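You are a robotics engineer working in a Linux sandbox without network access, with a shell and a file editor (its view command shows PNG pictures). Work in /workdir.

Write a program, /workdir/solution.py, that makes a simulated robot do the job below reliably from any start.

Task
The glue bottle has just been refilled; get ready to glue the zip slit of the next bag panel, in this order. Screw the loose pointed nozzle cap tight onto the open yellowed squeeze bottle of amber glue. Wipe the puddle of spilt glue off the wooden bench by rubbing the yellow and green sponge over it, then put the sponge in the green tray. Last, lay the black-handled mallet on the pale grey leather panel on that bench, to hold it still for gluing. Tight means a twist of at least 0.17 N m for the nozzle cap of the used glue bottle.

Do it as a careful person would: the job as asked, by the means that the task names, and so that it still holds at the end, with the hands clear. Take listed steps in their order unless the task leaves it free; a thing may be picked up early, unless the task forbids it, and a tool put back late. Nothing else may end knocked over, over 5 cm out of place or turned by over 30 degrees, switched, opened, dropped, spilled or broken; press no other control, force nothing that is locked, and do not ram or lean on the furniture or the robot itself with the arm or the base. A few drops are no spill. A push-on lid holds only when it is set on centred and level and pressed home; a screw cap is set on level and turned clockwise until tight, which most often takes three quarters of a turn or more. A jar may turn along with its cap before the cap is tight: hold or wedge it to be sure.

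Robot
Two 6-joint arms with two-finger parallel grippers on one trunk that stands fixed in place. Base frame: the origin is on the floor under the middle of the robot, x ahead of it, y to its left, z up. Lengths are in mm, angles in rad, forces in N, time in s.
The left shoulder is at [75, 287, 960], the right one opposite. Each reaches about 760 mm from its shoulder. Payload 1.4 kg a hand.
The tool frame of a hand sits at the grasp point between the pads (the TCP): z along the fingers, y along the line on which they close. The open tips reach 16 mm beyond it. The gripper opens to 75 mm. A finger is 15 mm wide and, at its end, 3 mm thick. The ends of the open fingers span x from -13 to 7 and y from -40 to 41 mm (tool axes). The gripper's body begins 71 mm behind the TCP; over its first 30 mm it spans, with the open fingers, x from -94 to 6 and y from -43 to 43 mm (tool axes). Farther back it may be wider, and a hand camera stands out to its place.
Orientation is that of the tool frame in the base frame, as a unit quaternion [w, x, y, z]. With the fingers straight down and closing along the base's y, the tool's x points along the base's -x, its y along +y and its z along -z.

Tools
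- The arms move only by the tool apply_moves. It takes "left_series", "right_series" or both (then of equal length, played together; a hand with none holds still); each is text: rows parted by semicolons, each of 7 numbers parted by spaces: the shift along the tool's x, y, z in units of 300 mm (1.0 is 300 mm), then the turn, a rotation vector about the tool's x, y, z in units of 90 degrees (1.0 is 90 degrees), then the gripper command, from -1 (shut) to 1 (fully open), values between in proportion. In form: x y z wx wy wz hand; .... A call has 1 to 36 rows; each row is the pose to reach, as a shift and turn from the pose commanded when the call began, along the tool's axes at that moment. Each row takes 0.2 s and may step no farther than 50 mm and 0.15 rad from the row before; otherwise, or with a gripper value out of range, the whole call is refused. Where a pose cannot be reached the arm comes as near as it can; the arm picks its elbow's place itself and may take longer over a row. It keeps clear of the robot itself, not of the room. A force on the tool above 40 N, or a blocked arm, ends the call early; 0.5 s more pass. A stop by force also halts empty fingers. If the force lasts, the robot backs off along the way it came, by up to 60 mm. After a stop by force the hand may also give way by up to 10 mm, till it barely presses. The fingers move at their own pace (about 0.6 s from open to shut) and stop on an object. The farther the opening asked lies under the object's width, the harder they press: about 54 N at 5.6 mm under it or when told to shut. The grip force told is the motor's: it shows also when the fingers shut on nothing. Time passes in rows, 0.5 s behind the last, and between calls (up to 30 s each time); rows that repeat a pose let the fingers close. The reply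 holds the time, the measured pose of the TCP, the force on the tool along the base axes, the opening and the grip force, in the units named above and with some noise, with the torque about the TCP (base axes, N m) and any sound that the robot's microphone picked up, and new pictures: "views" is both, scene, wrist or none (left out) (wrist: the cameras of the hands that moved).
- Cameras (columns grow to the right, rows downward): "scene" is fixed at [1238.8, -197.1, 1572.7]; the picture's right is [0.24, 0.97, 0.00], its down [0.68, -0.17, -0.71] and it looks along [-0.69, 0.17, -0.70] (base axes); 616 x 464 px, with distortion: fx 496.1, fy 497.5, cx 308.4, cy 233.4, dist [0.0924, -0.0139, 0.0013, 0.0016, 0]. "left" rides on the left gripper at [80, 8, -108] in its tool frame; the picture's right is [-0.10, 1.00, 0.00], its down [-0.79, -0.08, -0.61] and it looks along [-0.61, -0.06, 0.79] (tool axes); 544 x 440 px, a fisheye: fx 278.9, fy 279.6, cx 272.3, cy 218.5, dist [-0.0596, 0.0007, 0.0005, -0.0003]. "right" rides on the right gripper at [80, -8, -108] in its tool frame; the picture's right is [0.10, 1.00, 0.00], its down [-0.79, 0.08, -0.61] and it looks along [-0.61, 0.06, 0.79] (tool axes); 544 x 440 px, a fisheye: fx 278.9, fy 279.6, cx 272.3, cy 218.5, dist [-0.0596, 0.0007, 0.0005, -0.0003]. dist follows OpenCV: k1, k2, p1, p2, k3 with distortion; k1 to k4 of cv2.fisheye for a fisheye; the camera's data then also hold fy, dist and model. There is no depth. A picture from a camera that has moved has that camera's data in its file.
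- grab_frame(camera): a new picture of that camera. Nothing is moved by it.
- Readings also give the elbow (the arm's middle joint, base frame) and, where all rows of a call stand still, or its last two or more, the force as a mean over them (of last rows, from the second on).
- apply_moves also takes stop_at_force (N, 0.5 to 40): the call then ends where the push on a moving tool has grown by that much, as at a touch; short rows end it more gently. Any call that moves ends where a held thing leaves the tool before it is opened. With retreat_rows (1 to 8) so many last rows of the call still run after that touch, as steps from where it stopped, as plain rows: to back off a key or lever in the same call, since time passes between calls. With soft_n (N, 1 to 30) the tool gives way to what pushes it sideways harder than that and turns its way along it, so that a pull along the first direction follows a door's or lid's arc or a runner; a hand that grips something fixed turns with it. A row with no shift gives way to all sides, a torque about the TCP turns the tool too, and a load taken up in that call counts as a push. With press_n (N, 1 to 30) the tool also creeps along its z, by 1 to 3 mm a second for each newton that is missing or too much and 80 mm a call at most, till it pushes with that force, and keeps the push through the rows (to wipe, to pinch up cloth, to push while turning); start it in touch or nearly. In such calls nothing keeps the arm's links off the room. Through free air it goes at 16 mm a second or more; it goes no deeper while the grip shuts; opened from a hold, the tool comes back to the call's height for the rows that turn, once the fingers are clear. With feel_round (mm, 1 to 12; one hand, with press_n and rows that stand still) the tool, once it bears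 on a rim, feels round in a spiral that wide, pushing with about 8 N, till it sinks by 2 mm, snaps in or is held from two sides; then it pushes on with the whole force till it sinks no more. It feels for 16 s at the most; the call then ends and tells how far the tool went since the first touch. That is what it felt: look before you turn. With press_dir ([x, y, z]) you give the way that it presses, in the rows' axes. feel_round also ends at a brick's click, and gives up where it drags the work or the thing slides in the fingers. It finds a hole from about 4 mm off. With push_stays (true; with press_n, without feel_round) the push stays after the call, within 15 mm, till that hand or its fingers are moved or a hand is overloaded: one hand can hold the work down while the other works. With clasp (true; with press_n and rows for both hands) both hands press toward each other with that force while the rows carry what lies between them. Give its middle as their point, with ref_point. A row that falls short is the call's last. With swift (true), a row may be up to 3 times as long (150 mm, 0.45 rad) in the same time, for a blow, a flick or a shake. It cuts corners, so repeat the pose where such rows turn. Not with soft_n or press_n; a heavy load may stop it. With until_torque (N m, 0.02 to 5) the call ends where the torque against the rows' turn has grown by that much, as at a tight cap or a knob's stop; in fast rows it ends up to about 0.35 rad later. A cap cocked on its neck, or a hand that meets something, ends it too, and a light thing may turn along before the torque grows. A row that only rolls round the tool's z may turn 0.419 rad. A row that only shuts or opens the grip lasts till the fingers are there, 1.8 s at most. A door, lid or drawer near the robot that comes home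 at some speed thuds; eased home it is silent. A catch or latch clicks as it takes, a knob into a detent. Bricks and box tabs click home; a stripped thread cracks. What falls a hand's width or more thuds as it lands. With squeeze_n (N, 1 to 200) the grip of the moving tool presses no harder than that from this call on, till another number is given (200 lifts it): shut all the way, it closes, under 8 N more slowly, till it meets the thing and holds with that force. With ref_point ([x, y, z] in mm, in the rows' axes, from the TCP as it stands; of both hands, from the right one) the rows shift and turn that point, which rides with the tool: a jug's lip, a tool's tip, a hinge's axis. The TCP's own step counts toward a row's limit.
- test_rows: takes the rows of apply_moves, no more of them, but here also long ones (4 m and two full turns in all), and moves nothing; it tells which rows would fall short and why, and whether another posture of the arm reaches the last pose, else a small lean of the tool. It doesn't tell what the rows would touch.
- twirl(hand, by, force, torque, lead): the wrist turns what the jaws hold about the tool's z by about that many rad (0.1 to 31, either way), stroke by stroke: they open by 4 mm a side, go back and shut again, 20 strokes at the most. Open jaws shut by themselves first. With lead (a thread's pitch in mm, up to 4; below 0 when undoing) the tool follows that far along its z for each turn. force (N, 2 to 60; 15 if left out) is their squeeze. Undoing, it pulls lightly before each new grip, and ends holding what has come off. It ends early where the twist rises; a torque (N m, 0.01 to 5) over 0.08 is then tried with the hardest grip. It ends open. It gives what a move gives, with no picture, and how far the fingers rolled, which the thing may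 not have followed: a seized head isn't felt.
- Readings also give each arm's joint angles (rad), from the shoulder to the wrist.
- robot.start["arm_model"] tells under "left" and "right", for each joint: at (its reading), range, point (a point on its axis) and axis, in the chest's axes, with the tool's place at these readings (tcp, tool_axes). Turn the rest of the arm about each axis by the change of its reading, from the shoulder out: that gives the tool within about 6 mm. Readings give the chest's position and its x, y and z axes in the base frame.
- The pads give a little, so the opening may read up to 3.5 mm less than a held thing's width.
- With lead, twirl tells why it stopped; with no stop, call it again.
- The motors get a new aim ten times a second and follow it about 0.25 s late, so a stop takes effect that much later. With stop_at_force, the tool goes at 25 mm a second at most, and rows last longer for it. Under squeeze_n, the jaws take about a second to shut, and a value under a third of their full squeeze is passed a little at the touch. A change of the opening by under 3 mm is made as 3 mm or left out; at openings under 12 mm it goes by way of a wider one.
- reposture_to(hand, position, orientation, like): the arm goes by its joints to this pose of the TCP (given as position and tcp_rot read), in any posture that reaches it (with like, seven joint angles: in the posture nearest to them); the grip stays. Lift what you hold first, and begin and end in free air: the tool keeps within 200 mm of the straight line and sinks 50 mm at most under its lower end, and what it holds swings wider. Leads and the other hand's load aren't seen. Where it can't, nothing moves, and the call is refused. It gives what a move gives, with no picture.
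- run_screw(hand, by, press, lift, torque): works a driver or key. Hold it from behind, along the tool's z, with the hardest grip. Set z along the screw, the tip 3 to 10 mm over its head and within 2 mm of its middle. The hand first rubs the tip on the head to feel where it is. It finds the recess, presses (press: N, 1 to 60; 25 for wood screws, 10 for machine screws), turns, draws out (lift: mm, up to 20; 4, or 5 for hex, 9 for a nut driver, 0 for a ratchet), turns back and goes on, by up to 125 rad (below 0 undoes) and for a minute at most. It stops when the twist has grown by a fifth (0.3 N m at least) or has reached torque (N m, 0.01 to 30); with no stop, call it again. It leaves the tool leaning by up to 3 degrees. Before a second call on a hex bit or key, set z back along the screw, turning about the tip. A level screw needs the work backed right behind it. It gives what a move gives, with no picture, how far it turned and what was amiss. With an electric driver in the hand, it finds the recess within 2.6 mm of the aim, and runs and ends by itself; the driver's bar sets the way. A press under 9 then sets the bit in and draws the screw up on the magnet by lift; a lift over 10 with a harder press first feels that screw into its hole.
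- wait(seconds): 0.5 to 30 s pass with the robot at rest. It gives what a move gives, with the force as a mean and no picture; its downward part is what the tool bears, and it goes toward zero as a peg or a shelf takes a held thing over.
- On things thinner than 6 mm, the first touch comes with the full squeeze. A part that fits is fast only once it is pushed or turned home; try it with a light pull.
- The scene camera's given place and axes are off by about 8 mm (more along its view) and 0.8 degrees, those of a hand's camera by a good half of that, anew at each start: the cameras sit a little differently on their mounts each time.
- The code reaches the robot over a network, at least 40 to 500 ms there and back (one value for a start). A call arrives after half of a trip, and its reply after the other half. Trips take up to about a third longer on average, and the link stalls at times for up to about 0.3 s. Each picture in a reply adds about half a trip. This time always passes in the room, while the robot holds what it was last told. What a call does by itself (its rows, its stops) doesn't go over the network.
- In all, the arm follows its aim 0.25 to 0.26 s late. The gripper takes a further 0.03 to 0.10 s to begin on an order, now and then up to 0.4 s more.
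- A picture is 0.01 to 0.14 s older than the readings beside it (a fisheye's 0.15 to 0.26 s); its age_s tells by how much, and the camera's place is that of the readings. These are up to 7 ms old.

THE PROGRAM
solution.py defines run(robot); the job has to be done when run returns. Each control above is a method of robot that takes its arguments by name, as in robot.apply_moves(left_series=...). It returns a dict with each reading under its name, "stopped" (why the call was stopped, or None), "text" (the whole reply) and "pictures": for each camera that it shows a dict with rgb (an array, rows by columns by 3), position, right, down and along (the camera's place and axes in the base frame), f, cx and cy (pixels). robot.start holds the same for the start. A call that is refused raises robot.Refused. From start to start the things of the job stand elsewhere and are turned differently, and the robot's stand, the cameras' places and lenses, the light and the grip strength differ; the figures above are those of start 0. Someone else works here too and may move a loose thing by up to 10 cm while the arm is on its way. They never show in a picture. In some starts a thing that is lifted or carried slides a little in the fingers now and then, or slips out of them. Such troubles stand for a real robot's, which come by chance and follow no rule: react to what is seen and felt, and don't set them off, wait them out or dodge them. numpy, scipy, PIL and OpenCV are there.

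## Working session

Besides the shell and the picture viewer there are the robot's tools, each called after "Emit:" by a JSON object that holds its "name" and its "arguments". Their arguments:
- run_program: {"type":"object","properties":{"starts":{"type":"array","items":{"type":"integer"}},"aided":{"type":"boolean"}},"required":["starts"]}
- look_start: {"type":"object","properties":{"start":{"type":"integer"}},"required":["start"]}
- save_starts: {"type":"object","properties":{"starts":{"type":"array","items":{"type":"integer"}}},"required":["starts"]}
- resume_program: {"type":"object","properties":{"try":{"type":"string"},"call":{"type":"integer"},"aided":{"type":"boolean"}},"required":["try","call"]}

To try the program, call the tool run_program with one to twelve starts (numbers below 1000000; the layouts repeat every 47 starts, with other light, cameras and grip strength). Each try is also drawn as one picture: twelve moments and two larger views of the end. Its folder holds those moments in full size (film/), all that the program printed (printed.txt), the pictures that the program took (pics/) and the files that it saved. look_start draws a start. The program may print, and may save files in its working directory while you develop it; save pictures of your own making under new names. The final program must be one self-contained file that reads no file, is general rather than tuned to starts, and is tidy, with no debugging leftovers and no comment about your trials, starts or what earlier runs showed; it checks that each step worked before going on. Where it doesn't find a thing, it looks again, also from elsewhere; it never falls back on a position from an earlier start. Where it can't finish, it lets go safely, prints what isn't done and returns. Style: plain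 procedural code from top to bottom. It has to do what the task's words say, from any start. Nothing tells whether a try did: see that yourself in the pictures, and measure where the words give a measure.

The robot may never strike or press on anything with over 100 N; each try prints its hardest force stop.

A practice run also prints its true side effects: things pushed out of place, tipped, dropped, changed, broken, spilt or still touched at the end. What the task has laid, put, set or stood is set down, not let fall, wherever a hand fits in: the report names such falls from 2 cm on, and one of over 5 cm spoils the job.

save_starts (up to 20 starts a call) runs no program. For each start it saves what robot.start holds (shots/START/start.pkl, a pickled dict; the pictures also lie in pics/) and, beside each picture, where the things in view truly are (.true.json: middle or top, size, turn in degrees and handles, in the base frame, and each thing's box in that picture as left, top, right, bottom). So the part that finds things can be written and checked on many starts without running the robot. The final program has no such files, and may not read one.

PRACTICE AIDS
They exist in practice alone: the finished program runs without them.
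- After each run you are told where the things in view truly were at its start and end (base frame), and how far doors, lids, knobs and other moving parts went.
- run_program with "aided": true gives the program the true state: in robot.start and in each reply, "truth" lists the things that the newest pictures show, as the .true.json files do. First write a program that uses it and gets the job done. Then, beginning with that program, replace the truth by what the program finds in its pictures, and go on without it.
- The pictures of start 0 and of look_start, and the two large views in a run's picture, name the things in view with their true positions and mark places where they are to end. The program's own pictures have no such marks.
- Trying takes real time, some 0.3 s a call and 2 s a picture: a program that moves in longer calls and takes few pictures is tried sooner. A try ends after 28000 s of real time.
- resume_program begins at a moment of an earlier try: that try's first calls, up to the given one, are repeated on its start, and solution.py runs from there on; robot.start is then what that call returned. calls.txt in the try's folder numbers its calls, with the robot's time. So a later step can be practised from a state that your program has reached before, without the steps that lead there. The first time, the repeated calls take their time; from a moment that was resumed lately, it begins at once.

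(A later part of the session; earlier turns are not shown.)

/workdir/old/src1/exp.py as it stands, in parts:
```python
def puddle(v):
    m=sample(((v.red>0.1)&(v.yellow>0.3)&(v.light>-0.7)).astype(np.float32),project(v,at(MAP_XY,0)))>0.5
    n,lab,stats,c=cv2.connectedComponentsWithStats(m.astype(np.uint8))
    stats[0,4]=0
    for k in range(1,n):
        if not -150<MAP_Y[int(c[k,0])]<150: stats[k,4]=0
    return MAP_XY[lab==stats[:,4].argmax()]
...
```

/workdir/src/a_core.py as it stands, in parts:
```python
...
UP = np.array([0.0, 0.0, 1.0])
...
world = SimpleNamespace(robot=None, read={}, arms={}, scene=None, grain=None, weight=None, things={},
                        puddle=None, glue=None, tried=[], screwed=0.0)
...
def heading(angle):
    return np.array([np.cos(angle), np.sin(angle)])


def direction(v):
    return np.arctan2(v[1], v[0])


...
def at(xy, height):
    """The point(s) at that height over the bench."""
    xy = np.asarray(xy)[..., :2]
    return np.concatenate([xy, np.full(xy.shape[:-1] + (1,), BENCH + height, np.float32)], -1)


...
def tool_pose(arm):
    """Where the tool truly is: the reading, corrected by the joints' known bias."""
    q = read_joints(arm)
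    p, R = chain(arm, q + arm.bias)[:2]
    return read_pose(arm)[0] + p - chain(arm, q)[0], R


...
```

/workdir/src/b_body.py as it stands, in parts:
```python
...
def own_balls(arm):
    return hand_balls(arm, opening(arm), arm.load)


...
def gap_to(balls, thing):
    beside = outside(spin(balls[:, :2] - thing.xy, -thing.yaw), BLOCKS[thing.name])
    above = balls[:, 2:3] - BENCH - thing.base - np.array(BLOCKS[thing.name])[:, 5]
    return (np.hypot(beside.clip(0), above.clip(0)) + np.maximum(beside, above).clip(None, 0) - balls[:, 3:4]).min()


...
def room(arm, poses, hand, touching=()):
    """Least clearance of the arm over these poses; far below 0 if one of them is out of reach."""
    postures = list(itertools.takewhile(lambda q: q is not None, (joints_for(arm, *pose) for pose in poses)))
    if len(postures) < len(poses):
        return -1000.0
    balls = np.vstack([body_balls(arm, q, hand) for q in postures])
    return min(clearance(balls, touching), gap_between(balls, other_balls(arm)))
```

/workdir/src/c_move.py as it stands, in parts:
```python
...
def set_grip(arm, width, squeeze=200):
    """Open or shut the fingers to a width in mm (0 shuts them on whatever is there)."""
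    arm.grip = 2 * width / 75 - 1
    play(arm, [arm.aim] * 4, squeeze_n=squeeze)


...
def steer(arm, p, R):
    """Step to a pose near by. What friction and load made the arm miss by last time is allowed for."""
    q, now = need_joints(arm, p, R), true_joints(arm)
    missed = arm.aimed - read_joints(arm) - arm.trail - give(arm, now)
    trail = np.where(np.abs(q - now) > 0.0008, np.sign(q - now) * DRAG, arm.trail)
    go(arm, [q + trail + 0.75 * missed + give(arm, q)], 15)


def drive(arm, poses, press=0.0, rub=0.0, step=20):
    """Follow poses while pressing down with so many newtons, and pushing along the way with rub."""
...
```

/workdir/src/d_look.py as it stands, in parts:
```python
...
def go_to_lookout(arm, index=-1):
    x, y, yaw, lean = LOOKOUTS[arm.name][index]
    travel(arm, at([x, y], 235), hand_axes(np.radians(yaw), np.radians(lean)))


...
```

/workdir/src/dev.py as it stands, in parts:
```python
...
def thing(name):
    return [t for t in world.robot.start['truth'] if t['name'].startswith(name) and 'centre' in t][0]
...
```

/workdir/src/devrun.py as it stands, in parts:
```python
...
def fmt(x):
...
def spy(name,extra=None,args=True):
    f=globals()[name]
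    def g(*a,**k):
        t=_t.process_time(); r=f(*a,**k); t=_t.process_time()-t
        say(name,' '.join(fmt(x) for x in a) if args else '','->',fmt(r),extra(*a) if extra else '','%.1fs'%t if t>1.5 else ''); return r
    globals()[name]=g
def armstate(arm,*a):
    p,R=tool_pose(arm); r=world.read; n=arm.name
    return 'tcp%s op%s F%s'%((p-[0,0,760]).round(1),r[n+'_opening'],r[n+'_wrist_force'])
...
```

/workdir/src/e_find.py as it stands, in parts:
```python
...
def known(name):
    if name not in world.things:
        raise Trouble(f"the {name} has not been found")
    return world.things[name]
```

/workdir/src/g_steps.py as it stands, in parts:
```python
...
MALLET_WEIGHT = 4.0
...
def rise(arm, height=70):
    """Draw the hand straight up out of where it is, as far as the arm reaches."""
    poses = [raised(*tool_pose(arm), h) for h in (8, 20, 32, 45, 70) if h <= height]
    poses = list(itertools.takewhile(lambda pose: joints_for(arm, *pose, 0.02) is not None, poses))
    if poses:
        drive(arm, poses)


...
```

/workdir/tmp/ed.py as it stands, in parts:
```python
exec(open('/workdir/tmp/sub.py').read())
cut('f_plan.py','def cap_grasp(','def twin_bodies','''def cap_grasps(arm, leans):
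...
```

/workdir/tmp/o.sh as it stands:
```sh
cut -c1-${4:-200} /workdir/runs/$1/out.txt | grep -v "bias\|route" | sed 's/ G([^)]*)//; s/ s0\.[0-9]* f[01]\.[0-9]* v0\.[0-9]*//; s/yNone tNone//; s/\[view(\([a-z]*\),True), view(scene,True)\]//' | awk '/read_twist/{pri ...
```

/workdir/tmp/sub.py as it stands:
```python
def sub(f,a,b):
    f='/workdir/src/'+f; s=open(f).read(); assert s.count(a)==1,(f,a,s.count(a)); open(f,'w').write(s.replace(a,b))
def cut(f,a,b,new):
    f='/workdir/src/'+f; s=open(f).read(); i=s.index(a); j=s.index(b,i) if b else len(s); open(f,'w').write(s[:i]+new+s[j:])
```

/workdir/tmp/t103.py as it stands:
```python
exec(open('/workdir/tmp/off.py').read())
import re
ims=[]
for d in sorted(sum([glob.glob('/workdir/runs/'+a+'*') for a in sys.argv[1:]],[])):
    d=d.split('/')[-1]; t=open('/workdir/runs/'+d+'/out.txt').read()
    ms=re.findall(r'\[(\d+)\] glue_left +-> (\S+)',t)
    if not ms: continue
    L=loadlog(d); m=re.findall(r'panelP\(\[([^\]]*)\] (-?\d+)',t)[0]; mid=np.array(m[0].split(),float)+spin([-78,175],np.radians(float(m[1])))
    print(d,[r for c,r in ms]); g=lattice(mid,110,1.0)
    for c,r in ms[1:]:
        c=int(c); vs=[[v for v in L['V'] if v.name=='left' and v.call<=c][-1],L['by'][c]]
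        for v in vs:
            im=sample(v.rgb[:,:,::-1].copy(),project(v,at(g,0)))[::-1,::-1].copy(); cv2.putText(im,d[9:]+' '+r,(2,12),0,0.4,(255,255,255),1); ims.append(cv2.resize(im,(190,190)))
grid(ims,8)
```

```bash
cd /workdir; cat src/g_steps.py
```

```text
# ---------------------------------------------------------------- taking and putting

# The squeeze in N for each thing, and the least and most opening in mm that tell it is properly held.
GRIPS = {"cap": (60, 27.5, 34), "bottle": (20, 50, 68), "sponge": (15, 22, 62), "mallet": (200, 9, 34)}
MALLET_WEIGHT = 4.0
TIGHT = 0.28                       # N m beyond the wrist's friction; well over the 0.17 asked for, as readings are noisy


def look_both(arm):
    """Views from the hand's camera and the scene's; from the hand's alone if it cannot be located."""
    view = look(arm)
    return [view, look_from_scene()] if view.located else [view]


def look_for(arm, *names):
    """Look for these things again. Tells how much has changed round the hand, in mm."""
    return check_on(names, look_both(arm))


def lower(arm, grasp, place, heights):
    """Steer down over a place, unless something stops the hand. Tells by how many mm the tool ends over its goal."""
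    before = np.inf
    for height in heights:
        steer(arm, *pose_for(grasp, place, height))
        above = tool_pose(arm)[0][2] - pose_for(grasp, place, height)[0][2]
        if above > max(8, before + 3):
            break
        before = above
    return tool_pose(arm)[0][2] - pose_for(grasp, place)[0][2]


def rise(arm, height=70):
    """Draw the hand straight up out of where it is, as far as the arm reaches."""
    poses = [raised(*tool_pose(arm), h) for h in (8, 20, 32, 45, 70) if h <= height]
    poses = list(itertools.takewhile(lambda pose: joints_for(arm, *pose, 0.02) is not None, poses))
    if poses:
        drive(arm, poses)


def holds(arm, name):
    return GRIPS[name][1] <= opening(arm) <= GRIPS[name][2]


def shut_on(arm, grasp):
    """Close the fingers on a thing, which from then on counts as part of the hand, held as the hand really stands."""
    set_grip(arm, 0, GRIPS[grasp.name][0])
    thing, (p, R) = world.things.pop(grasp.name), tool_pose(arm)
    foot, tilt = (at(thing.xy, thing.base) - p) @ R, rotvec(pose_for(grasp, thing)[1].T @ R)[1]
    foot[1] = -grasp.p @ grasp.R[:, 1]
    arm.load, arm.source = copy.copy(grasp), thing
    arm.load.R = grasp.R @ turn([0, tilt, 0])
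    arm.load.p = -arm.load.R @ foot
    if grasp.width and not holds(arm, grasp.name):
        let_go(arm, thing)
        world.tried.append(grasp)
        raise Trouble(f"the fingers did not close properly on the {grasp.name}")


def take(arm, name, choose):
    """Grasp a thing as choose() says, looking again on the way down in case it has been moved."""
    for _ in range(4):
        thing, grasp = known(name), choose()
        if not grasp:
            raise Trouble(f"the {arm.name} hand has no way to grasp the {name}")
        set_grip(arm, grasp.width)
        travel(arm, *pose_for(grasp, thing, 70))
        if look_for(arm, name) > 25 or pick_cost(arm, grasp, thing) == np.inf:
            continue
        lower(arm, grasp, thing, (55, 42))
        if look_for(arm, name) > 15:
            rise(arm, 32)
            continue
        if lower(arm, grasp, thing, (30, 20, 10, 4, 0, 0)) > (4 if name == "cap" else 6):
            world.tried.append(grasp)
            raise Trouble(f"the fingers met something on the way down to the {name}")
        return shut_on(arm, grasp)
    raise Trouble(f"the {name} does not stay where it was seen")


def held_place(arm):
    """Where the held thing is, going by the tool's pose."""
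    p, R = tool_pose(arm)
    Z = R @ arm.load.R.T
    foot = p - Z @ arm.load.p
    return make_place(foot[:2], direction(Z[:, 0]), foot[2] - BENCH)


def let_go(arm, place):
    """Open the fingers on a thing that stands at a place."""
    grasp, arm.load, arm.burden = arm.load, None, 0.0
    world.things[grasp.name] = SimpleNamespace(name=grasp.name, xy=place.xy, yaw=place.yaw * bool(SYMMETRY[grasp.name]), base=place.base)
    set_grip(arm, grasp.width)


def check_hold(arm):
    if not holds(arm, arm.load.name):
        raise Trouble(f"the {arm.load.name} has slipped in the fingers")


def set_down(arm, place):
    """Lower the held thing from over a place till it rests there, let go and draw back."""
    if lower(arm, arm.load, place, (50, 35, 20, 10, 4, 1)) > 20:
        raise Trouble(f"the {arm.load.name} met something on the way down")
    arm.burden = 0.0
    drive(arm, [pose_for(arm.load, place)], press=1)
    now = held_place(arm)
    let_go(arm, make_place(now.xy, now.yaw, place.base))
    rise(arm)


def carry_over(arm, onto, choose, height=70):
    """Bring the held thing over the place that choose() gives on another thing, which may get moved meanwhile."""
    for _ in range(4):
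        place = choose()
        if not place:
            raise Trouble(f"the {arm.load.name} cannot be brought to the {onto}")
        travel(arm, *pose_for(arm.load, place, height))
        check_hold(arm)
        if look_for(arm, onto) < 15:
            return choose() or place
    raise Trouble(f"the {onto} does not stay where it was seen")


def slide(arm, places):
    """Slide the held thing over the bench through these places, and leave it there."""
    grasp = arm.load
    poses = [pose_for(grasp, place) for place in places]
    drive(arm, [pose for a, b in zip(poses, poses[1:]) for pose in between(a, b, 14)], press=1, rub=2, step=14)
    steer(arm, *poses[-1])
    now = held_place(arm)
    let_go(arm, make_place(now.xy, now.yaw))
    rise(arm)
    look_for(arm, grasp.name)


def pick_up(arm, lifts, slides):
    """Take a thing by the best of the lifts, after sliding it over the bench if none is good where it lies."""
    name, plan = lifts[0].name, SimpleNamespace(way=None)

    def choose():
        lift, cost = cheapest(lifts, lambda grasp: pick_cost(arm, grasp, known(name)))
        found = cost > lifts[0].cost + 5 and not known(name).base and best_slide(arm, lifts, slides)
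        grasp, plan.way = found or (lift, None)
        return grasp

    for _ in range(5):
        take(arm, name, choose)
        if not plan.way:
            return
        slide(arm, plan.way)
    raise Trouble(f"the {name} could not be slid to where it can be lifted")


def usable(grasps, later_cost):
    """The grasps that can go on to do what is needed, with the cost of that added, best first."""
    for grasp in grasps:
        grasp.cost += later_cost(grasp)
    grasps = sorted((grasp for grasp in grasps if grasp.cost < np.inf), key=lambda grasp: grasp.cost)
    if not grasps:
        raise Trouble("no grasp reaches the place where the thing is needed")
    return [grasp for grasp in grasps if grasp.cost < grasps[0].cost + 5]


# ---------------------------------------------------------------- the cap

def cap_in_hand(arm, view):
    """Where a view from the hand shows the held cap's foot, in the tool's frame."""
    p, R = view.p - view.R @ arm.lens_R.T @ arm.lens_p, view.R @ arm.lens_R.T
    frame, view = R @ arm.load.R.T, copy.copy(view)
    view.free = np.ones_like(view.light)
    return (fit_round([view], CAP, p - frame @ arm.load.p, 6, frame, frame.T[:2])[0] - p) @ R


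def check_cap_on(views):
    if not cap_on_bottle(views):
        raise Trouble("the cap is not seen on the bottle")


def centre_on_cap(views):
    """Refine the capped bottle's place by the cap's outline. Tells the cap's height."""
    check_cap_on(views)
    foot = fit_round(views, CAP, at(known("bottle").xy, CAP_FOOT + 3), 8, ways=np.eye(3))[0]
    known("bottle").xy = known("cap").xy = foot[:2]
    return foot[2] - BENCH


def cap_stroke(arm, leans):
    """The hand's lean, its first yaw and the sweep of the best stroke for turning the cap on the bottle."""
    other = other_arm(arm)
    cost, lean, first, sweep = best_stroke({lean: bodies_round_cap(arm, lean) for lean in leans},
                                           twin_bodies(other, true_joints(other), own_balls(other)))
    if cost == np.inf:
        raise Trouble("there is no room to turn the cap")
    return lean, first, sweep


def find_neck(arm, place):
    """Lower the held cap over the bottle's neck, trying a little aside if it lands on the rim. Tells how high it sits."""
    middle = place.xy
    for aside in ((0, 0), (-2, 0), (2, 0), (0, 2), (0, -2), (-4, 0), (4, 0)):
        place.xy = middle + spin(aside, direction(-tool_pose(arm)[1][:, 0]))
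        seat = lower(arm, arm.load, place, (22, 18, 15, 12, 8, 4, 2))
        if seat < 9:
            return seat
        drive(arm, [pose_for(arm.load, place, 22)])
    raise Trouble("the cap did not go over the neck")


def set_cap_on(arm):
    """Put the cap on the bottle's neck and give it a first turn."""
    lean = cap_stroke(arm, (14, 24, 32))[0]
    pick_up(arm, cap_grasps(arm, [lean]), cap_grasps(arm, (-12, 0, 14, 30, 45)))
    grasp = arm.load
    gripped = cap_in_hand(arm, snap(arm))
    grasp.p = (grasp.p - grasp.R @ gripped) / 2
    rise(arm)

    def check_grasp(view):
        check_hold(arm)
        if np.linalg.norm(cap_in_hand(arm, view) - gripped) > 2.5:
            raise Trouble("the cap has slid in the fingers")

    def neck():
        return facing(grasp, known("bottle").xy, cap_stroke(arm, [lean])[1], CAP_FOOT)

    lower(arm, grasp, carry_over(arm, "bottle", neck, 34), (30, 26))
    view = look(arm)
    check_grasp(view)
    if refind("bottle", [view]) > 8:
        raise Trouble("the bottle has moved")
    start, sweep = neck(), min(3.3, cap_stroke(arm, [lean])[2])
    seat = find_neck(arm, start)
    check_grasp(snap(arm))
    turns = [make_place(start.xy, start.yaw - angle, CAP_FOOT + seat) for angle in np.arange(0, sweep, 0.1)]
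    drive(arm, [pose_for(grasp, turns[0])], press=12)
    drive(arm, [pose_for(grasp, place) for place in turns[1:]], press=12)
    drive(arm, [pose_for(grasp, turns[-1], -1)])
    let_go(arm, make_place(start.xy, 0, CAP_FOOT))
    world.screwed = sweep
    rise(arm, 45)


def hold_bottle(arm, other):
    """Grasp the bottle's body from the side. The camera cannot see the bench from there, so it looks from above first."""
    bottle = known("bottle")
    set_grip(arm, 75)
    for _ in range(4):
        grasp = best_hold(arm, other)
        if not grasp:
            raise Trouble("the left hand has no way to hold the bottle")
        yaw = direction(grasp.R[:, 2])
        poses = [(at(bottle.xy - back * heading(yaw), 190), hand_axes(yaw, np.radians(50))) for back in (150, 190, 230, 270)]
        travel(arm, *next((pose for pose in poses if joints_for(arm, *pose) is not None), poses[-1]))
        views = look_both(arm)
        if check_on(["bottle"], views) < 15:
            break
    known("cap").base = centre_on_cap(views)
    travel(arm, *pose_for(grasp, bottle, 70))
    lower(arm, grasp, bottle, (55, 42))
    centre_on_cap([sort_pixels(snap(arm)), look_from_scene()])
    world.tried.append(grasp)
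    if lower(arm, grasp, bottle, (30, 20, 12, 5, 0, 0)) > 6:
        raise Trouble("the fingers met something on the way down to the bottle")
    set_grip(arm, 0, GRIPS["bottle"][0])
    if not holds(arm, "bottle"):
        raise Trouble("the fingers did not close properly on the bottle")


def read_twist(arm):
    """The torque against a clockwise turn, as the motors tell it."""
    return world.read[arm.name + "_torque"][2]


def screw_down(arm):
    """Turn the cap on the held bottle, stroke by stroke, till it resists with TIGHT in two grips running."""
    lean, first, sweep = cap_stroke(arm, TURNING_LEANS)
    grasp, sweep, cap = turning_grasp(lean), min(sweep, 1.7), known("cap")

    def pose(angle, height=0.0):
        return pose_for(grasp, make_place(cap.xy, first - angle, CAP_FOOT), height)

    def swing(start, end, press=0.0):
        drive(arm, [pose(a) for a in np.linspace(start, end, 2 + int(abs(end - start) / 0.11))[1:]], press)

    def regrip(start, end):
        drive(arm, [pose(start)])
        set_grip(arm, 40)
        swing(start, end)
        steer(arm, *pose(end))
        if abs(tool_pose(arm)[0][2] - pose(end)[0][2]) > 2.5:
            steer(arm, *pose(end))
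        set_grip(arm, 0, GRIPS["cap"][0])
        if not holds(arm, "cap"):
            raise Trouble("the fingers did not close properly on the cap")

    set_grip(arm, grasp.width)
    travel(arm, *pose(0, 34))
    fit_upright(cap, look_both(arm), 8)
    if lower(arm, grasp, make_place(cap.xy, first, CAP_FOOT), (34, 24, 14, 6, 0, 0)) > 6:
        raise Trouble("the fingers met something on the way down to the cap")
    twists = []
    for start in np.arange(4) * sweep / 4:          # an empty stroke shows the wrist's own friction
        swing(start, start + sweep / 4)
        twists.append(read_twist(arm))
    angle, turned, firm_grips = sweep, 0.0, 0
    while firm_grips < 2:
        if turned > 4 * np.pi:
            raise Trouble("the cap turns without getting tight")
        regrip(angle, 0)
        angle, firm = 0.0, False
        while angle < sweep - 0.04 and not firm:
            lately = max(twists[-3:]) - np.median(twists)
            step = min(0.3 if lately < 0.07 else 0.12 if lately < 0.15 else 0.05, 0.1 + turned, sweep - angle)
            swing(angle, angle + step, press=5)
            angle, turned, world.screwed = angle + step, turned + step, world.screwed + step
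            twists.append(read_twist(arm))
            firm = twists[-1] - np.percentile(twists, 40) > TIGHT
        firm_grips = firm_grips + 1 if firm else 0
    if world.screwed < 2 * np.pi:
        while world.screwed > -1:
            regrip(angle, sweep)
            swing(sweep, 0)
            angle, world.screwed = 0.0, world.screwed - sweep
        world.screwed = 0.0
        raise Trouble("the cap jammed too early and has been undone")
    drive(arm, [tool_pose(arm)])
    set_grip(arm, grasp.width)
    rise(arm, 32)


def tighten_cap():
    """Set the cap on with the right hand, and screw it down while the left one holds the bottle."""
    left, right = world.arms["left"], world.arms["right"]
    if not capped():
        set_cap_on(right)
    go_to_lookout(right)
    hold_bottle(left, right)
    screw_down(right)
    set_grip(left, 75)
    go_to_lookout(right)
    rise(left)
    go_to_lookout(left, 0)
    views = look_both(left)
    refind("bottle", views)
    check_cap_on(views)


# ---------------------------------------------------------------- the spill and the sponge

def hold_sponge(arm, later_cost):
    if not arm.load:
        pick_up(arm, usable(sponge_grasps([0]), later_cost), sponge_grasps((0, -12, 12, -24, 24)))
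        rise(arm)
        check_hold(arm)


def rub(arm, starts):
    """Press the sponge down at each of these places and rub it inward and back, so that no glue is pushed outward."""
    grasp = arm.load
    for start in starts:
        travel(arm, *pose_for(grasp, start, 70))
        check_hold(arm)
        if start is starts[0] and look_for(arm) > 10:
            return
        if lower(arm, grasp, start, (45, 30, 18, 8, 0)) > 15:
            raise Trouble("the sponge met something on the way down")
        end = stroke_from(arm, grasp, start) or start
        here, there = pose_for(grasp, start), pose_for(grasp, end)
        drive(arm, [here] * 3, press=4)
        drive(arm, between(here, there, 6) + between(there, here, 6) + between(here, there, 6), press=4, rub=2)
        rise(arm, 45)


def glue_left(arm):
    """The places in and round the puddle at which the hand's camera or the scene's shows glue."""
    middle = world.puddle.mean(0)
    poses = [(at(middle, 235), hand_axes(bearing(arm, middle), np.radians(lean))) for lean in (8, 16, 24, 32)]
    travel(arm, *next((pose for pose in poses if joints_for(arm, *pose) is not None), poses[-1]))
    view = look(arm)
    go_to_lookout(arm)
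    xy = lattice(middle, 130, 2.0).reshape(-1, 2)
    xy = xy[cdist(xy, world.puddle[::7]).min(1) < 45]
    left = xy[np.any([glue_shown([view], xy) > 0.1 for view in [view] * view.located + [look_from_scene()]], 0)]
    return left[(cdist(left, left) < 4.5).sum(1) > 4]


def wipe_spill():
    """Rub the sponge over the glue till the cameras show none, or only a trace that it cannot get at."""
    arm = world.arms["left"]
    if world.puddle is None:
        raise Trouble("the puddle has not been found")
    shares = {}

    def later_cost(grasp):
        lean = round(grasp.R[2, 2], 2)
        if lean not in shares:
            shares[lean] = best_wipe(arm, grasp)[1]
        return 40 * (1 - shares[lean]) + best_spot_in_tray(arm, grasp)[1]

    for rounds_left in range(5, -1, -1):
        world.glue = glue_left(arm)
        if not len(world.glue) or not rounds_left:
            break
        hold_sponge(arm, later_cost)
        starts, share = best_wipe(arm, arm.load)
        if share < 0.15:
            break
        rub(arm, starts)
    if len(world.glue) > 0.08 * len(world.puddle):
        raise Trouble("some glue is still on the bench")
    if len(world.glue):
        print(f"A trace of glue, about {4 * len(world.glue)} square mm, could not be wiped up.")


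def sponge_in_tray(views):
    """Whether any of the views shows the sponge's yellow foam inside the green tray."""
    xy = known("tray").xy + spin(lattice(0, 66, 2.0), known("tray").yaw)
    return any((votes([view], "foam", xy, 14) > 0.3).sum() > 80 for view in views)


def store_sponge():
    """Set the sponge down in the middle of the tray."""
    arm = world.arms["left"]
    if arm.load or "sponge" in world.things:
        hold_sponge(arm, lambda grasp: best_spot_in_tray(arm, grasp)[1])
        set_down(arm, carry_over(arm, "tray", lambda: best_spot_in_tray(arm, arm.load)[0]))
    views = [look(arm), look_from_scene()]
    go_to_lookout(arm)
    world.things.pop("sponge", None)
    if not sponge_in_tray(views + [look(arm)]):
        raise Trouble("the sponge is not in the tray")


# ---------------------------------------------------------------- the mallet

def lay_mallet():
    """Lay the mallet along the panel."""
    arm = world.arms["right"]
    rests = rests_on_panel()
    pick_up(arm, usable(mallet_lifts(), lambda grasp: best_rest(arm, grasp, rests)[1]), mallet_slides())
    arm.burden = MALLET_WEIGHT
    rise(arm)
    check_hold(arm)
    set_down(arm, carry_over(arm, "panel", lambda: best_rest(arm, arm.load, rests_on_panel())[0]))
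    go_to_lookout(arm, 1)
    views = [look(arm), look_from_scene()]
    go_to_lookout(arm)
    refind("panel", views)
    refind("mallet", views)
    if overhang(known("mallet")) > 12:
        raise Trouble("the mallet does not lie fully on the panel")


# ---------------------------------------------------------------- the job

def free_hand(arm):
    """Put back what the hand still holds, open it and draw it clear."""
    if arm.load and opening(arm) < 5:
        arm.load, arm.burden = None, 0.0
    if arm.load:
        rise(arm, 20)
        travel(arm, *pose_for(arm.load, arm.source, 70))
        set_down(arm, arm.source)
    else:
        set_grip(arm, min(75, max(46, opening(arm) + 16)))
        rise(arm, 45)
    go_to_lookout(arm)


def free_hands():
    """Free both hands; one that cannot be freed at once gets more turns after the other."""
    waiting = [world.arms["right"], world.arms["left"]] * 3
    while waiting:
        arm = waiting.pop(0)
        with contextlib.suppress(Trouble, world.robot.Refused):
            free_hand(arm)
            waiting = [other for other in waiting if other is not arm]


def attempt(step):
    """Do a step. If it goes wrong, free the hands, look where everything is now and begin it again."""
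    for tries_left in range(4, -1, -1):
        try:
            return step()
        except (Trouble, world.robot.Refused) as trouble:
            print(f"{trouble}; " + ("trying again" if tries_left else "giving up"))
            free_hands()
            if not tries_left:
                raise
            look_round()


def run(robot):
    world.robot = robot
    steps = [(tighten_cap, "screwing the cap tight"), (wipe_spill, "wiping up the glue"),
             (store_sponge, "putting the sponge in the tray"), (lay_mallet, "laying the mallet on the panel")]
    try:
        take_stock(survey())
        while steps:
            attempt(steps[0][0])
            steps.pop(0)
        print("Done: cap tight, spill wiped, sponge in the tray, mallet on the panel.")
    except (Trouble, robot.Refused) as trouble:
        print(f"Stopped because {trouble}. Not done: {', '.join(text for _, text in steps)}.")
```

```bash
cd /workdir; python tmp/t103.py 044; sh tmp/o.sh 044_start343 | tail -60
```

```text
044_start299 ['arr1987', 'arr144', '[]']
044_start315 ['arr2027', '[]']
044_start318 ['arr2078', 'arr111', '[]']
044_start319 ['arr2156', '[]']
044_start340 ['arr1972', 'arr75', '[]']
044_start343 ['arr1859', 'arr43']
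[66] cap_stroke  -> [0, -0.85, 0.65]  
[77] lower right P([445.  -64.2] -49 b106) [34, 24, 14, 0] -> -1.21 tcp[442.8 -61.9 126.3] op46.4 F[1.5, 0.0, 1.3]  
0.02 0.06 0.06 0.02 0.10 0.07 0.08 0.12 0.05 0.07 0.12 0.14 0.07 0.09 0.05 0.02 0.09 0.10 0.04 0.08 0.09 0.08 0.08 0.06 0.06 0.08 0.08 0.07 0.07 0.10 0.09 0.06 0.07 0.17 0.22 0.37 0.32 0.35 0.35 0.56 [183] cap_on_bottle  -> True P([445.  -65.3] 0 b108) 
[187] glue_left  -> arr1859  
[187] best_wipe  -> [[P([477.   14.6] 26 b0), P([490.4  10. ] 26 b0), P([452.7  52.8] 26 b0), P([426.  62.] 26 b0)], 0.80]  1.8s
[187] best_wipe  -> [[P([451.8  19.2] -94 b0), P([467.4  28.1] -94 b0), P([419.2  56.5] -94 b0), P([450.5  74.4] -94 b0)], 0.75]  2.0s
[187] best_wipe  -> [[P([465.8  15.2] -54 b0), P([409.2  42. ] -54 b0), P([451.4  60.4] -54 b0)], 0.81]  1.9s
[187] best_wipe  -> [[P([453.6  11.7] -34 b0), P([412.1  39.6] -34 b0), P([451.   61.6] -34 b0), P([464.9  64.4] -34 b0)], 0.82]  1.9s
[187] best_wipe  -> [[P([453.6  11.7] -34 b0), P([412.1  39.6] -34 b0), P([451.   61.6] -34 b0), P([464.9  64.4] -34 b0)], 0.82]  2.6s
[187] usable  -> [G(sponge p[-7.  0. 27.] z[ 0.47  0.   -0.88] c8.0),, G(sponge p[-9.  0. 27.] z[ 0.59  0.   -0.81] c8.2), G(sponge p[ 6. -0. 27.] z[
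[191] check_on [sponge]  -> 0.00 spo=0.92 bot=0.35/0.59 tra=0.72 pan=0.90 mal=0.68/0.78 | spo:0.85/1.00 now P([419.  181.2] 107 b0) true  
[193] lower left P([419.  181.2] 107 b0) [55, 42] -> 41.54 tcp[414.3 198.1  69. ] op74.9 F[-0.2, 1.2, 1.5]  
[195] check_on [sponge]  -> 0.00 spo=0.88 bot=0.35/0.61 tra=0.71 pan=0.90 mal=0.69/0.77 | spo:0.83/1.00 now P([419.  181.2] 107 b0) true  
[201] lower left P([419.  181.2] 107 b0) [30, 20, 10, 0] -> 0.76 tcp[418.3 187.9  28.2] op74.9 F[1.1, 1.2, 0.6]  
[202] shut_on left -> None tcp[419.4 187.8  28.3] op33.4 F[0.4, 0.7, 2.2]  
[203] check_hold left -> None tcp[410.9 211.2  97.3] op31.9 F[-0.5, -0.9, -2.2] 
[203] best_wipe  -> [[P([465.8  15.2] -234 b0), P([409.2  42. ] -234 b0), P([451.4  60.4] -234 b0)], 0.81]  1.9s
[204] check_hold left -> None tcp[446.6  42.2  99. ] op31.9 F[-3.9, 2.9, -0.2] 
[206] check_on []  -> 0.00 bot=0.40/0.71 tra=0.70 pan=0.92 mal=0.73/0.80 |  
[211] lower left P([465.8  15.2] -234 b0) [45, 30, 18, 8, 0] -> 3.64 tcp[463.3  19.4  31.9] op31.9 F[-1.3, 0.9, 2.5]  
[216] check_hold left -> None tcp[392.6  66.6  93.2] op31.9 F[3.3, -0.4, -0.5] 
[221] lower left P([409.2  42. ] -234 b0) [45, 30, 18, 8, 0] -> 3.59 tcp[406.7  46.2  31.8] op31.9 F[0.7, 0.2, 2.3]  
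[226] check_hold left -> None tcp[432.3  83.3  92.6] op31.9 F[3.2, -1.8, -1.0] 
[231] lower left P([451.4  60.4] -234 b0) [45, 30, 18, 8, 0] -> 3.68 tcp[448.8  64.6  31.9] op31.9 F[-0.5, 1.0, 2.9]  
[235] rub  -> None tcp[383.1  51.5  71.9] op31.9 F[2.8, -2.4, -1.5] 
[241] glue_left  -> arr43  
[241] best_wipe  -> [[P([384.4  -2.2] -262 b0), P([388.6   3.5] -262 b0)], 0.11]  2.5s
A trace of glue, about 172 square mm, could not be wiped up.
[242] check_hold left -> None tcp[549.4 400.5 103.2] op31.9 F[-2.1, -1.0, 1.2] 
[244] check_on [tray]  -> 0.00 tra=0.76 bot=0.44/0.76 pan=0.90 mal=0.74/0.79 | tra:0.78/1.00 now P([581.9 404.6] 47 b0) true  
[250] lower left P([581.9 404.6] -169 b3) [50, 35, 20, 1] -> 5.08 tcp[576.5 403.5  36.3] op31.9 F[-0.9, -0.6, 2.9]  
[252] let_go left P([582.4 405.9] -169 b3) -> None tcp[573.8 404.1  27.5] op74.9 F[1.1, 0.7, 0.8] 
[257] sponge_in_tray  -> True  
[257] usable  -> [G(mallet p[-61.   0.  19.] z[ 0.72  0.   -0.69] c2.2),, G(mallet p[-64.   2.  24.] z[ 0.66 -0.18 -0.73] c3.7), G(mallet p[-46.  
[261] check_on [mallet]  -> 2.31 mal=0.54/0.68 bot=0.40/0.69 tra=0.60 pan=0.87 | mal:0.54/0.66 now P([ 600.5 -234.7] 139 b0) true  2.0s
[263] lower right P([ 600.5 -234.7] 139 b0) [55, 42] -> 41.05 tcp[ 650.9 -342.8   60.2] op54.0 F[-3.5, 0.3, 0.0]  
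[265] check_on [mallet]  -> 0.51 mal=0.54/0.70 bot=0.41/0.65 tra=0.62 pan=0.87 | mal:0.55/0.68 now P([ 600.3 -235. ] 139 b0) true  2.0s
[270] lower right P([ 600.3 -235. ] 139 b0) [30, 20, 10, 0] -> 8.10 tcp[ 666.  -331.2   27.2] op54.0 F[-11.1, 1.0, 1.3]  
the fingers met something on the way down to the mallet; trying again
[289] cap_on_bottle  -> True None 
[289] take_stock  -> None bottleP([443.9 -62.8] 0 b0) true 
 trayP([582.  404.7] 47 b0) true 
 panelP([637.   41.9] 68 b0) true 
 malletP([ 601.9 -236. ] 140 b0) true 
 capP([443.9 -62.8] 0 b106) true 
arr43 5.5s
[289] usable  -> [G(mallet p[-61.   0.  19.] z[ 0.72  0.   -0.69] c2.2),, G(mallet p[-64.   2.  24.] z[ 0.66 -0.18 -0.73] c3.7), G(mallet p[-46.  
[293] check_on [mallet]  -> 2.27 mal=0.53/0.69 bot=0.38/0.70 tra=0.60 pan=0.88 | mal:0.54/0.66 now P([ 600.1 -235.2] 139 b0) true  2.5s
[295] lower right P([ 600.1 -235.2] 139 b0) [55, 42] -> 42.43 tcp[ 652.8 -343.2   61.6] op54.0 F[-9.4, 2.3, 0.8]  
[297] check_on [mallet]  -> 0.30 mal=0.54/0.68 bot=0.40/0.65 tra=0.61 pan=0.87 | mal:0.54/0.67 now P([ 600.3 -235.1] 139 b0) true  2.3s
[303] lower right P([ 600.3 -235.1] 139 b0) [30, 20, 10, 0] -> -0.54 tcp[ 661.4 -332.1   18.6] op54.0 F[7.3, -1.7, -0.2]  
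[304] shut_on right -> None tcp[ 659.9 -332.9   18.5] op30.4 F[9.6, -1.7, 0.1]  
[305] check_hold right -> None tcp[ 637.7 -364.1   85.3] op30.4 F[5.0, -0.7, -4.9] 
[307] check_hold right -> None tcp[526.8  -6.3  92.9] op30.4 F[-3.8, -5.0, -3.5] 
[309] check_on [panel]  -> 0.00 pan=0.92 bot=0.32/0.64 tra=0.63 | pan:0.90/1.00 now P([637.   41.9] 68 b0) true  
[315] lower right P([638.7  73.5] 68 b3) [50, 35, 20, 1] -> 2.23 tcp[565.4 -14.3  23. ] op30.4 F[-2.2, -0.8, -1.3]  
[317] let_go right P([637.4  75.7] 69 b3) -> None tcp[564.7 -12.8  18.3] op53.6 F[1.3, 0.9, 1.0] 
[322] lay_mallet  -> None overhang -17 P([635.4  79.8] 69 b3)P([637.   41.9] 68 b0) 11.4s
Done: cap tight, spill wiped, sponge in the tray, mallet on the panel.
[322] cpu 68 pictures 62 time 618.2
```

View /workdir/tmp/m.png

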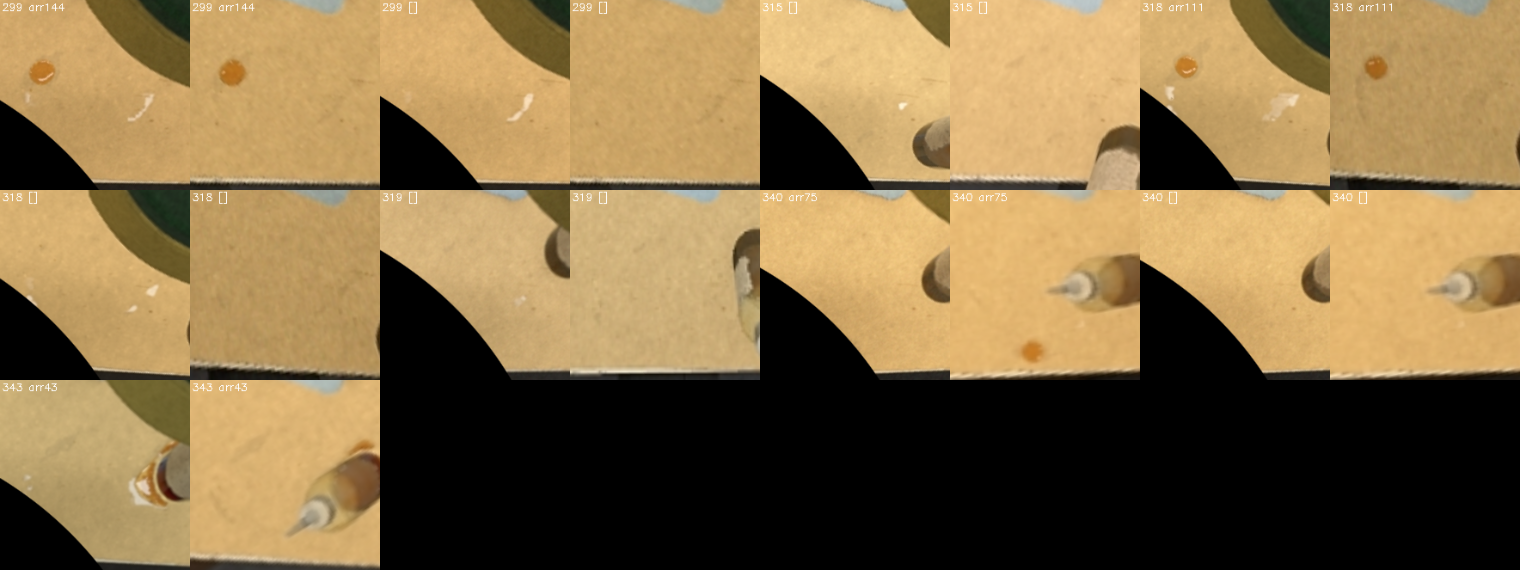

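```bash
cd /workdir; cp -r src old/src8; cat > tmp/e1.py <<'EOF'
exec(open('/workdir/tmp/sub.py').read())
sub('g_steps.py','MALLET_WEIGHT = 4.0\n','BOTTLE_WEIGHT, MALLET_WEIGHT = 2.0, 4.0\n')
sub('g_steps.py','''def tighten_cap():
''','''def shift_off_puddle(arm):
    """Set the held bottle a little aside if it stands so close to the glue that the sponge could not get at all of it."""
    bottle, (p, R) = known("bottle"), tool_pose(arm)
    if world.puddle is None or cdist([bottle.xy], world.puddle).min() > 44:
        return
    others = [thing for thing in world.things.values() if thing.name not in ("bottle", "cap")]
    for skew in np.radians((0, -25, 25, -50, 50)):
        shift = np.r_[28 * heading(direction(bottle.xy - world.puddle.mean(0)) + skew), 0]
        foot = np.array([[*at(bottle.xy, 0) + shift, 32]])
        if all(gap_to(foot, thing) > 8 for thing in others) and room(arm, [(p + shift, R)], own_balls(arm), ("bottle",)) > 8:
            arm.burden = BOTTLE_WEIGHT
            drive(arm, [(p + part * shift + height * UP, R) for part, height in ((0, 4), (0, 8), (0.3, 8), (0.7, 8), (1, 8))])
            steer(arm, p + shift + 4 * UP, R)
            steer(arm, p + shift + UP, R)
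            arm.burden = 0.0
            drive(arm, [(p + shift, R)], press=1)
            bottle.xy = known("cap").xy = bottle.xy + (tool_pose(arm)[0] - p)[:2]
            return


def tighten_cap():
''')
sub('g_steps.py','''    set_grip(left, 75)
    go_to_lookout(right)
    rise(left)
''','''    go_to_lookout(right)
    shift_off_puddle(left)
    set_grip(left, 75)
    rise(left)
''')
EOF
python tmp/e1.py; cat build.sh; cat src/dev.py src/devrun.py
```

```text
cd /workdir; if [ "$1" = dev ]; then cat src/[a-g]_*.py src/dev.py src/devrun.py $2 > solution.py; else cat src/[a-g]_*.py > solution.py; fi; python -m py_compile solution.py


# ---- dev
import pickle, time as _t
np.set_printoptions(precision=2,suppress=True,linewidth=170)
CALLS=[]; VIEWS=[]
class Spy:
    def __init__(s,r): s.r=r; s.start=r.start; s.Refused=r.Refused
    def __getattr__(s,n):
        f=getattr(s.r,n)
        def g(**k):
            o=f(**k); CALLS.append((n,k,o)); return o
        return g
_mv=make_view
def make_view(p,n):
    v=_mv(p,n); v.call=len(CALLS); v.told=(v.p,v.R); VIEWS.append(v)
    if len(VIEWS)>20:
        for k in ('kinds','red','yellow','light','colour','free','wood'): vars(VIEWS[-12]).pop(k,None)
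    return v
def dump():
    keep=('name','rgb','p','R','fx','fy','cx','cy','dist','fisheye','located','q','call','support','told','bodies')
    pickle.dump(dict(start=world.robot.start,calls=CALLS,views=[{k:getattr(v,k) for k in keep if hasattr(v,k)} for v in VIEWS],arms=world.arms,looks=globals().get("LOOKS_LOG"),grain=world.grain,weight=world.weight),open('log.pkl','wb'))
def thing(name):
    return [t for t in world.robot.start['truth'] if t['name'].startswith(name) and 'centre' in t][0]
def deg(R,R0=None): return np.degrees(rotvec(R@(FINGERS_DOWN if R0 is None else R0).T))
def tr(name):
    return [t for t in world.read['truth'] if t['name'].startswith(name) and 'centre' in t]
def st(arm,tag='',name=None):
    p,R=tool_pose(arm); r=world.read; n=arm.name
    print(len(CALLS),tag,(p-[0,0,760]).round(1),'z',R[:,2].round(2),'op',r[n+'_opening'],'F',r[n+'_wrist_force'],'T',r[n+'_torque'],*[(t['centre'],t.get('yaw'),t.get('tilt')) for t in (tr(name) if name else [])])
import traceback, functools
NAMES=dict(bottle='used',cap='nozz',sponge='spon',tray='tray',panel='top pan',mallet='two')
TRUTH={}
def tru(n):
    for r in [world.robot.start]+[c[2] for c in CALLS][::-1][:0]: pass
    for r in [c[2] for c in CALLS[::-1]]+[world.robot.start]:
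        for t in r.get('truth',[]):
            if t['name'].startswith(NAMES[n]) and 'centre' in t: return '%s y%s t%s'%([int(c) for c in t['centre']],t.get('yaw'),t.get('tilt'))
    return ''
def say(*a): print('[%d]'%len(CALLS),*a,flush=True)
def fmt(x):
    if isinstance(x,SimpleNamespace):
        if hasattr(x,'bias'): return x.name
        if hasattr(x,'width'): return 'G(%s p%s z%s c%.1f)'%(x.name,x.p.round(0),x.R[:,2].round(2),x.cost)
        if hasattr(x,'xy'): return 'P(%s %.0f b%.0f%s)'%(x.xy.round(1),np.degrees(x.yaw),x.base,' s%.2f f%.2f v%.2f'%(x.score,x.fit,x.seen) if hasattr(x,'score') else '')
        return 'view(%s,%s)'%(x.name,x.located)
    if isinstance(x,(list,tuple)): return '['+', '.join(fmt(y) for y in (x if len(x)<6 else list(x[:3])+list(x[-1:])))+']'
    if isinstance(x,np.ndarray): return str(x.round(1)) if x.size<7 else 'arr%d'%len(x)
    if isinstance(x,float): return '%.2f'%x
    if callable(x) or isinstance(x,dict): return '.'
    return str(x)
def spy(name,extra=None,args=True):
    f=globals()[name]
    def g(*a,**k):
        t=_t.process_time(); r=f(*a,**k); t=_t.process_time()-t
        say(name,' '.join(fmt(x) for x in a) if args else '','->',fmt(r),extra(*a) if extra else '','%.1fs'%t if t>1.5 else ''); return r
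    globals()[name]=g
def armstate(arm,*a):
    p,R=tool_pose(arm); r=world.read; n=arm.name
    return 'tcp%s op%s F%s'%((p-[0,0,760]).round(1),r[n+'_opening'],r[n+'_wrist_force'])
_find=find; LOOKS_LOG=[]
def find(name,views,middle,half):
    r=_find(name,views,middle,half); LOOKS_LOG.append((len(CALLS),name,[v.call for v in views],np.array(middle),half,r and dict(vars(r)))); return r
_ip=in_place; IP=[]
def in_place(t,views):
    r=_ip(t,views); IP.append((len(CALLS),t.name,r[0].score,r[0].fit,r[0].seen,r[1])); return r
def check_extra(name,views):
    l=[x for x in LOOKS_LOG if x[0]==len(CALLS)]
    return ' '.join('%s%s%.2f%s'%(x[1][:3],'=' if x[5] else '!',x[2],'/%.2f'%x[3] if x[3]!=1 else '') for x in IP if x[0]==len(CALLS))+' | '+' '.join('%s:%s'%(x[1][:3],'-' if x[5] is None else '%.2f/%.2f'%(x[5]['score'],x[5]['fit'])) for x in l)+''.join(' now '+fmt(world.things[n])+' true '+tru(n) for n in name)
spy('check_on',check_extra); spy('lower',lambda arm,g,*a:armstate(arm)+' '+tru(g.name)); spy('shut_on',lambda arm,g:armstate(arm)+' '+tru(g.name))
spy('take_stock',lambda v:' '.join(n+fmt(t)+' true '+tru(n)+'\n' for n,t in world.things.items())+fmt(world.glue),False)
for n in ('cap_in_hand','cap_on_bottle','centre_on_cap','sponge_in_tray','find_neck','best_hold','best_slide','glue_left','usable','refind'):
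    if n!='refind': spy(n,(lambda *a:fmt(world.things.get('cap'))+tru('cap')) if 'cap' in n else None,False)
spy('read_twist',lambda arm:'yaw %.0f '%np.degrees(direction(-tool_pose(arm)[1][:,0]))+armstate(arm)+tru('cap')+tru('bottle'),False)
spy('let_go',lambda arm,p:armstate(arm)); spy('rub',armstate,False); spy('check_hold',lambda arm:armstate(arm)+tru(arm.load.name))
_fu=fit_upright
_lb=learn_bias
def learn_bias(arm,view):
    p,R=tool_pose(arm); _lb(arm,view)
    if world.things: say('   bias',arm.name,pose_gap(*tool_pose(arm),p,R).round(1),view.support)
spy('lay_mallet',lambda:'overhang %.0f '%overhang(known('mallet'))+fmt(known('mallet'))+fmt(known('panel'))+tru('mallet')+tru('panel'))
spy('hold_bottle',lambda arm,o:armstate(arm)+tru('bottle'))
_route=route
def route(arm,start,goal):
    r=_route(arm,start,goal); say('route',arm.name,(chain(arm,goal)[0]-[0,0,760]).round(0),'lift %.2f'%(goal[1]-r[-2][1] if len(r)>1 else 0)); return r
spy('best_wipe',None,False); spy('cap_stroke',None,False); spy('anchor',lambda arm:'adrift %s'%arm.adrift)
import os
_print=print; OUT=open('out.txt','w')
def print(*a,**k):
    _print(*a,file=OUT,flush=True)
    if not str(a[0]).startswith('['): _print(*a)
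_run=run
def run(robot):
    t=_t.process_time()
    try: _run(Spy(robot))
    except Exception: print(traceback.format_exc()[-900:])
    finally:
        say('cpu %.0f'%(_t.process_time()-t),'pictures',len(VIEWS),'time',world.read['time_s']); dump()
```

```bash
cd /workdir; cat > tmp/e1.py <<'EOF'
exec(open('/workdir/tmp/sub.py').read())
sub('g_steps.py','''        if all(gap_to(foot, thing) > 8 for thing in others) and room(arm, [(p + shift, R)], own_balls(arm), ("bottle",)) > 8:
''','''        gaps = [gap_to(foot, thing) for thing in others] + [room(arm, [(p + shift, R)], own_balls(arm), ("bottle", "cap"))]
        if min(gaps) > 8:
''')
EOF
python tmp/e1.py; cat >> src/devrun.py <<'EOF'
spy('shift_off_puddle',lambda arm:armstate(arm)+fmt(known('bottle'))+' gap %.0f'%(cdist([known('bottle').xy],world.puddle).min()-32))
EOF
sh build.sh dev
```

```text
(no output)
```

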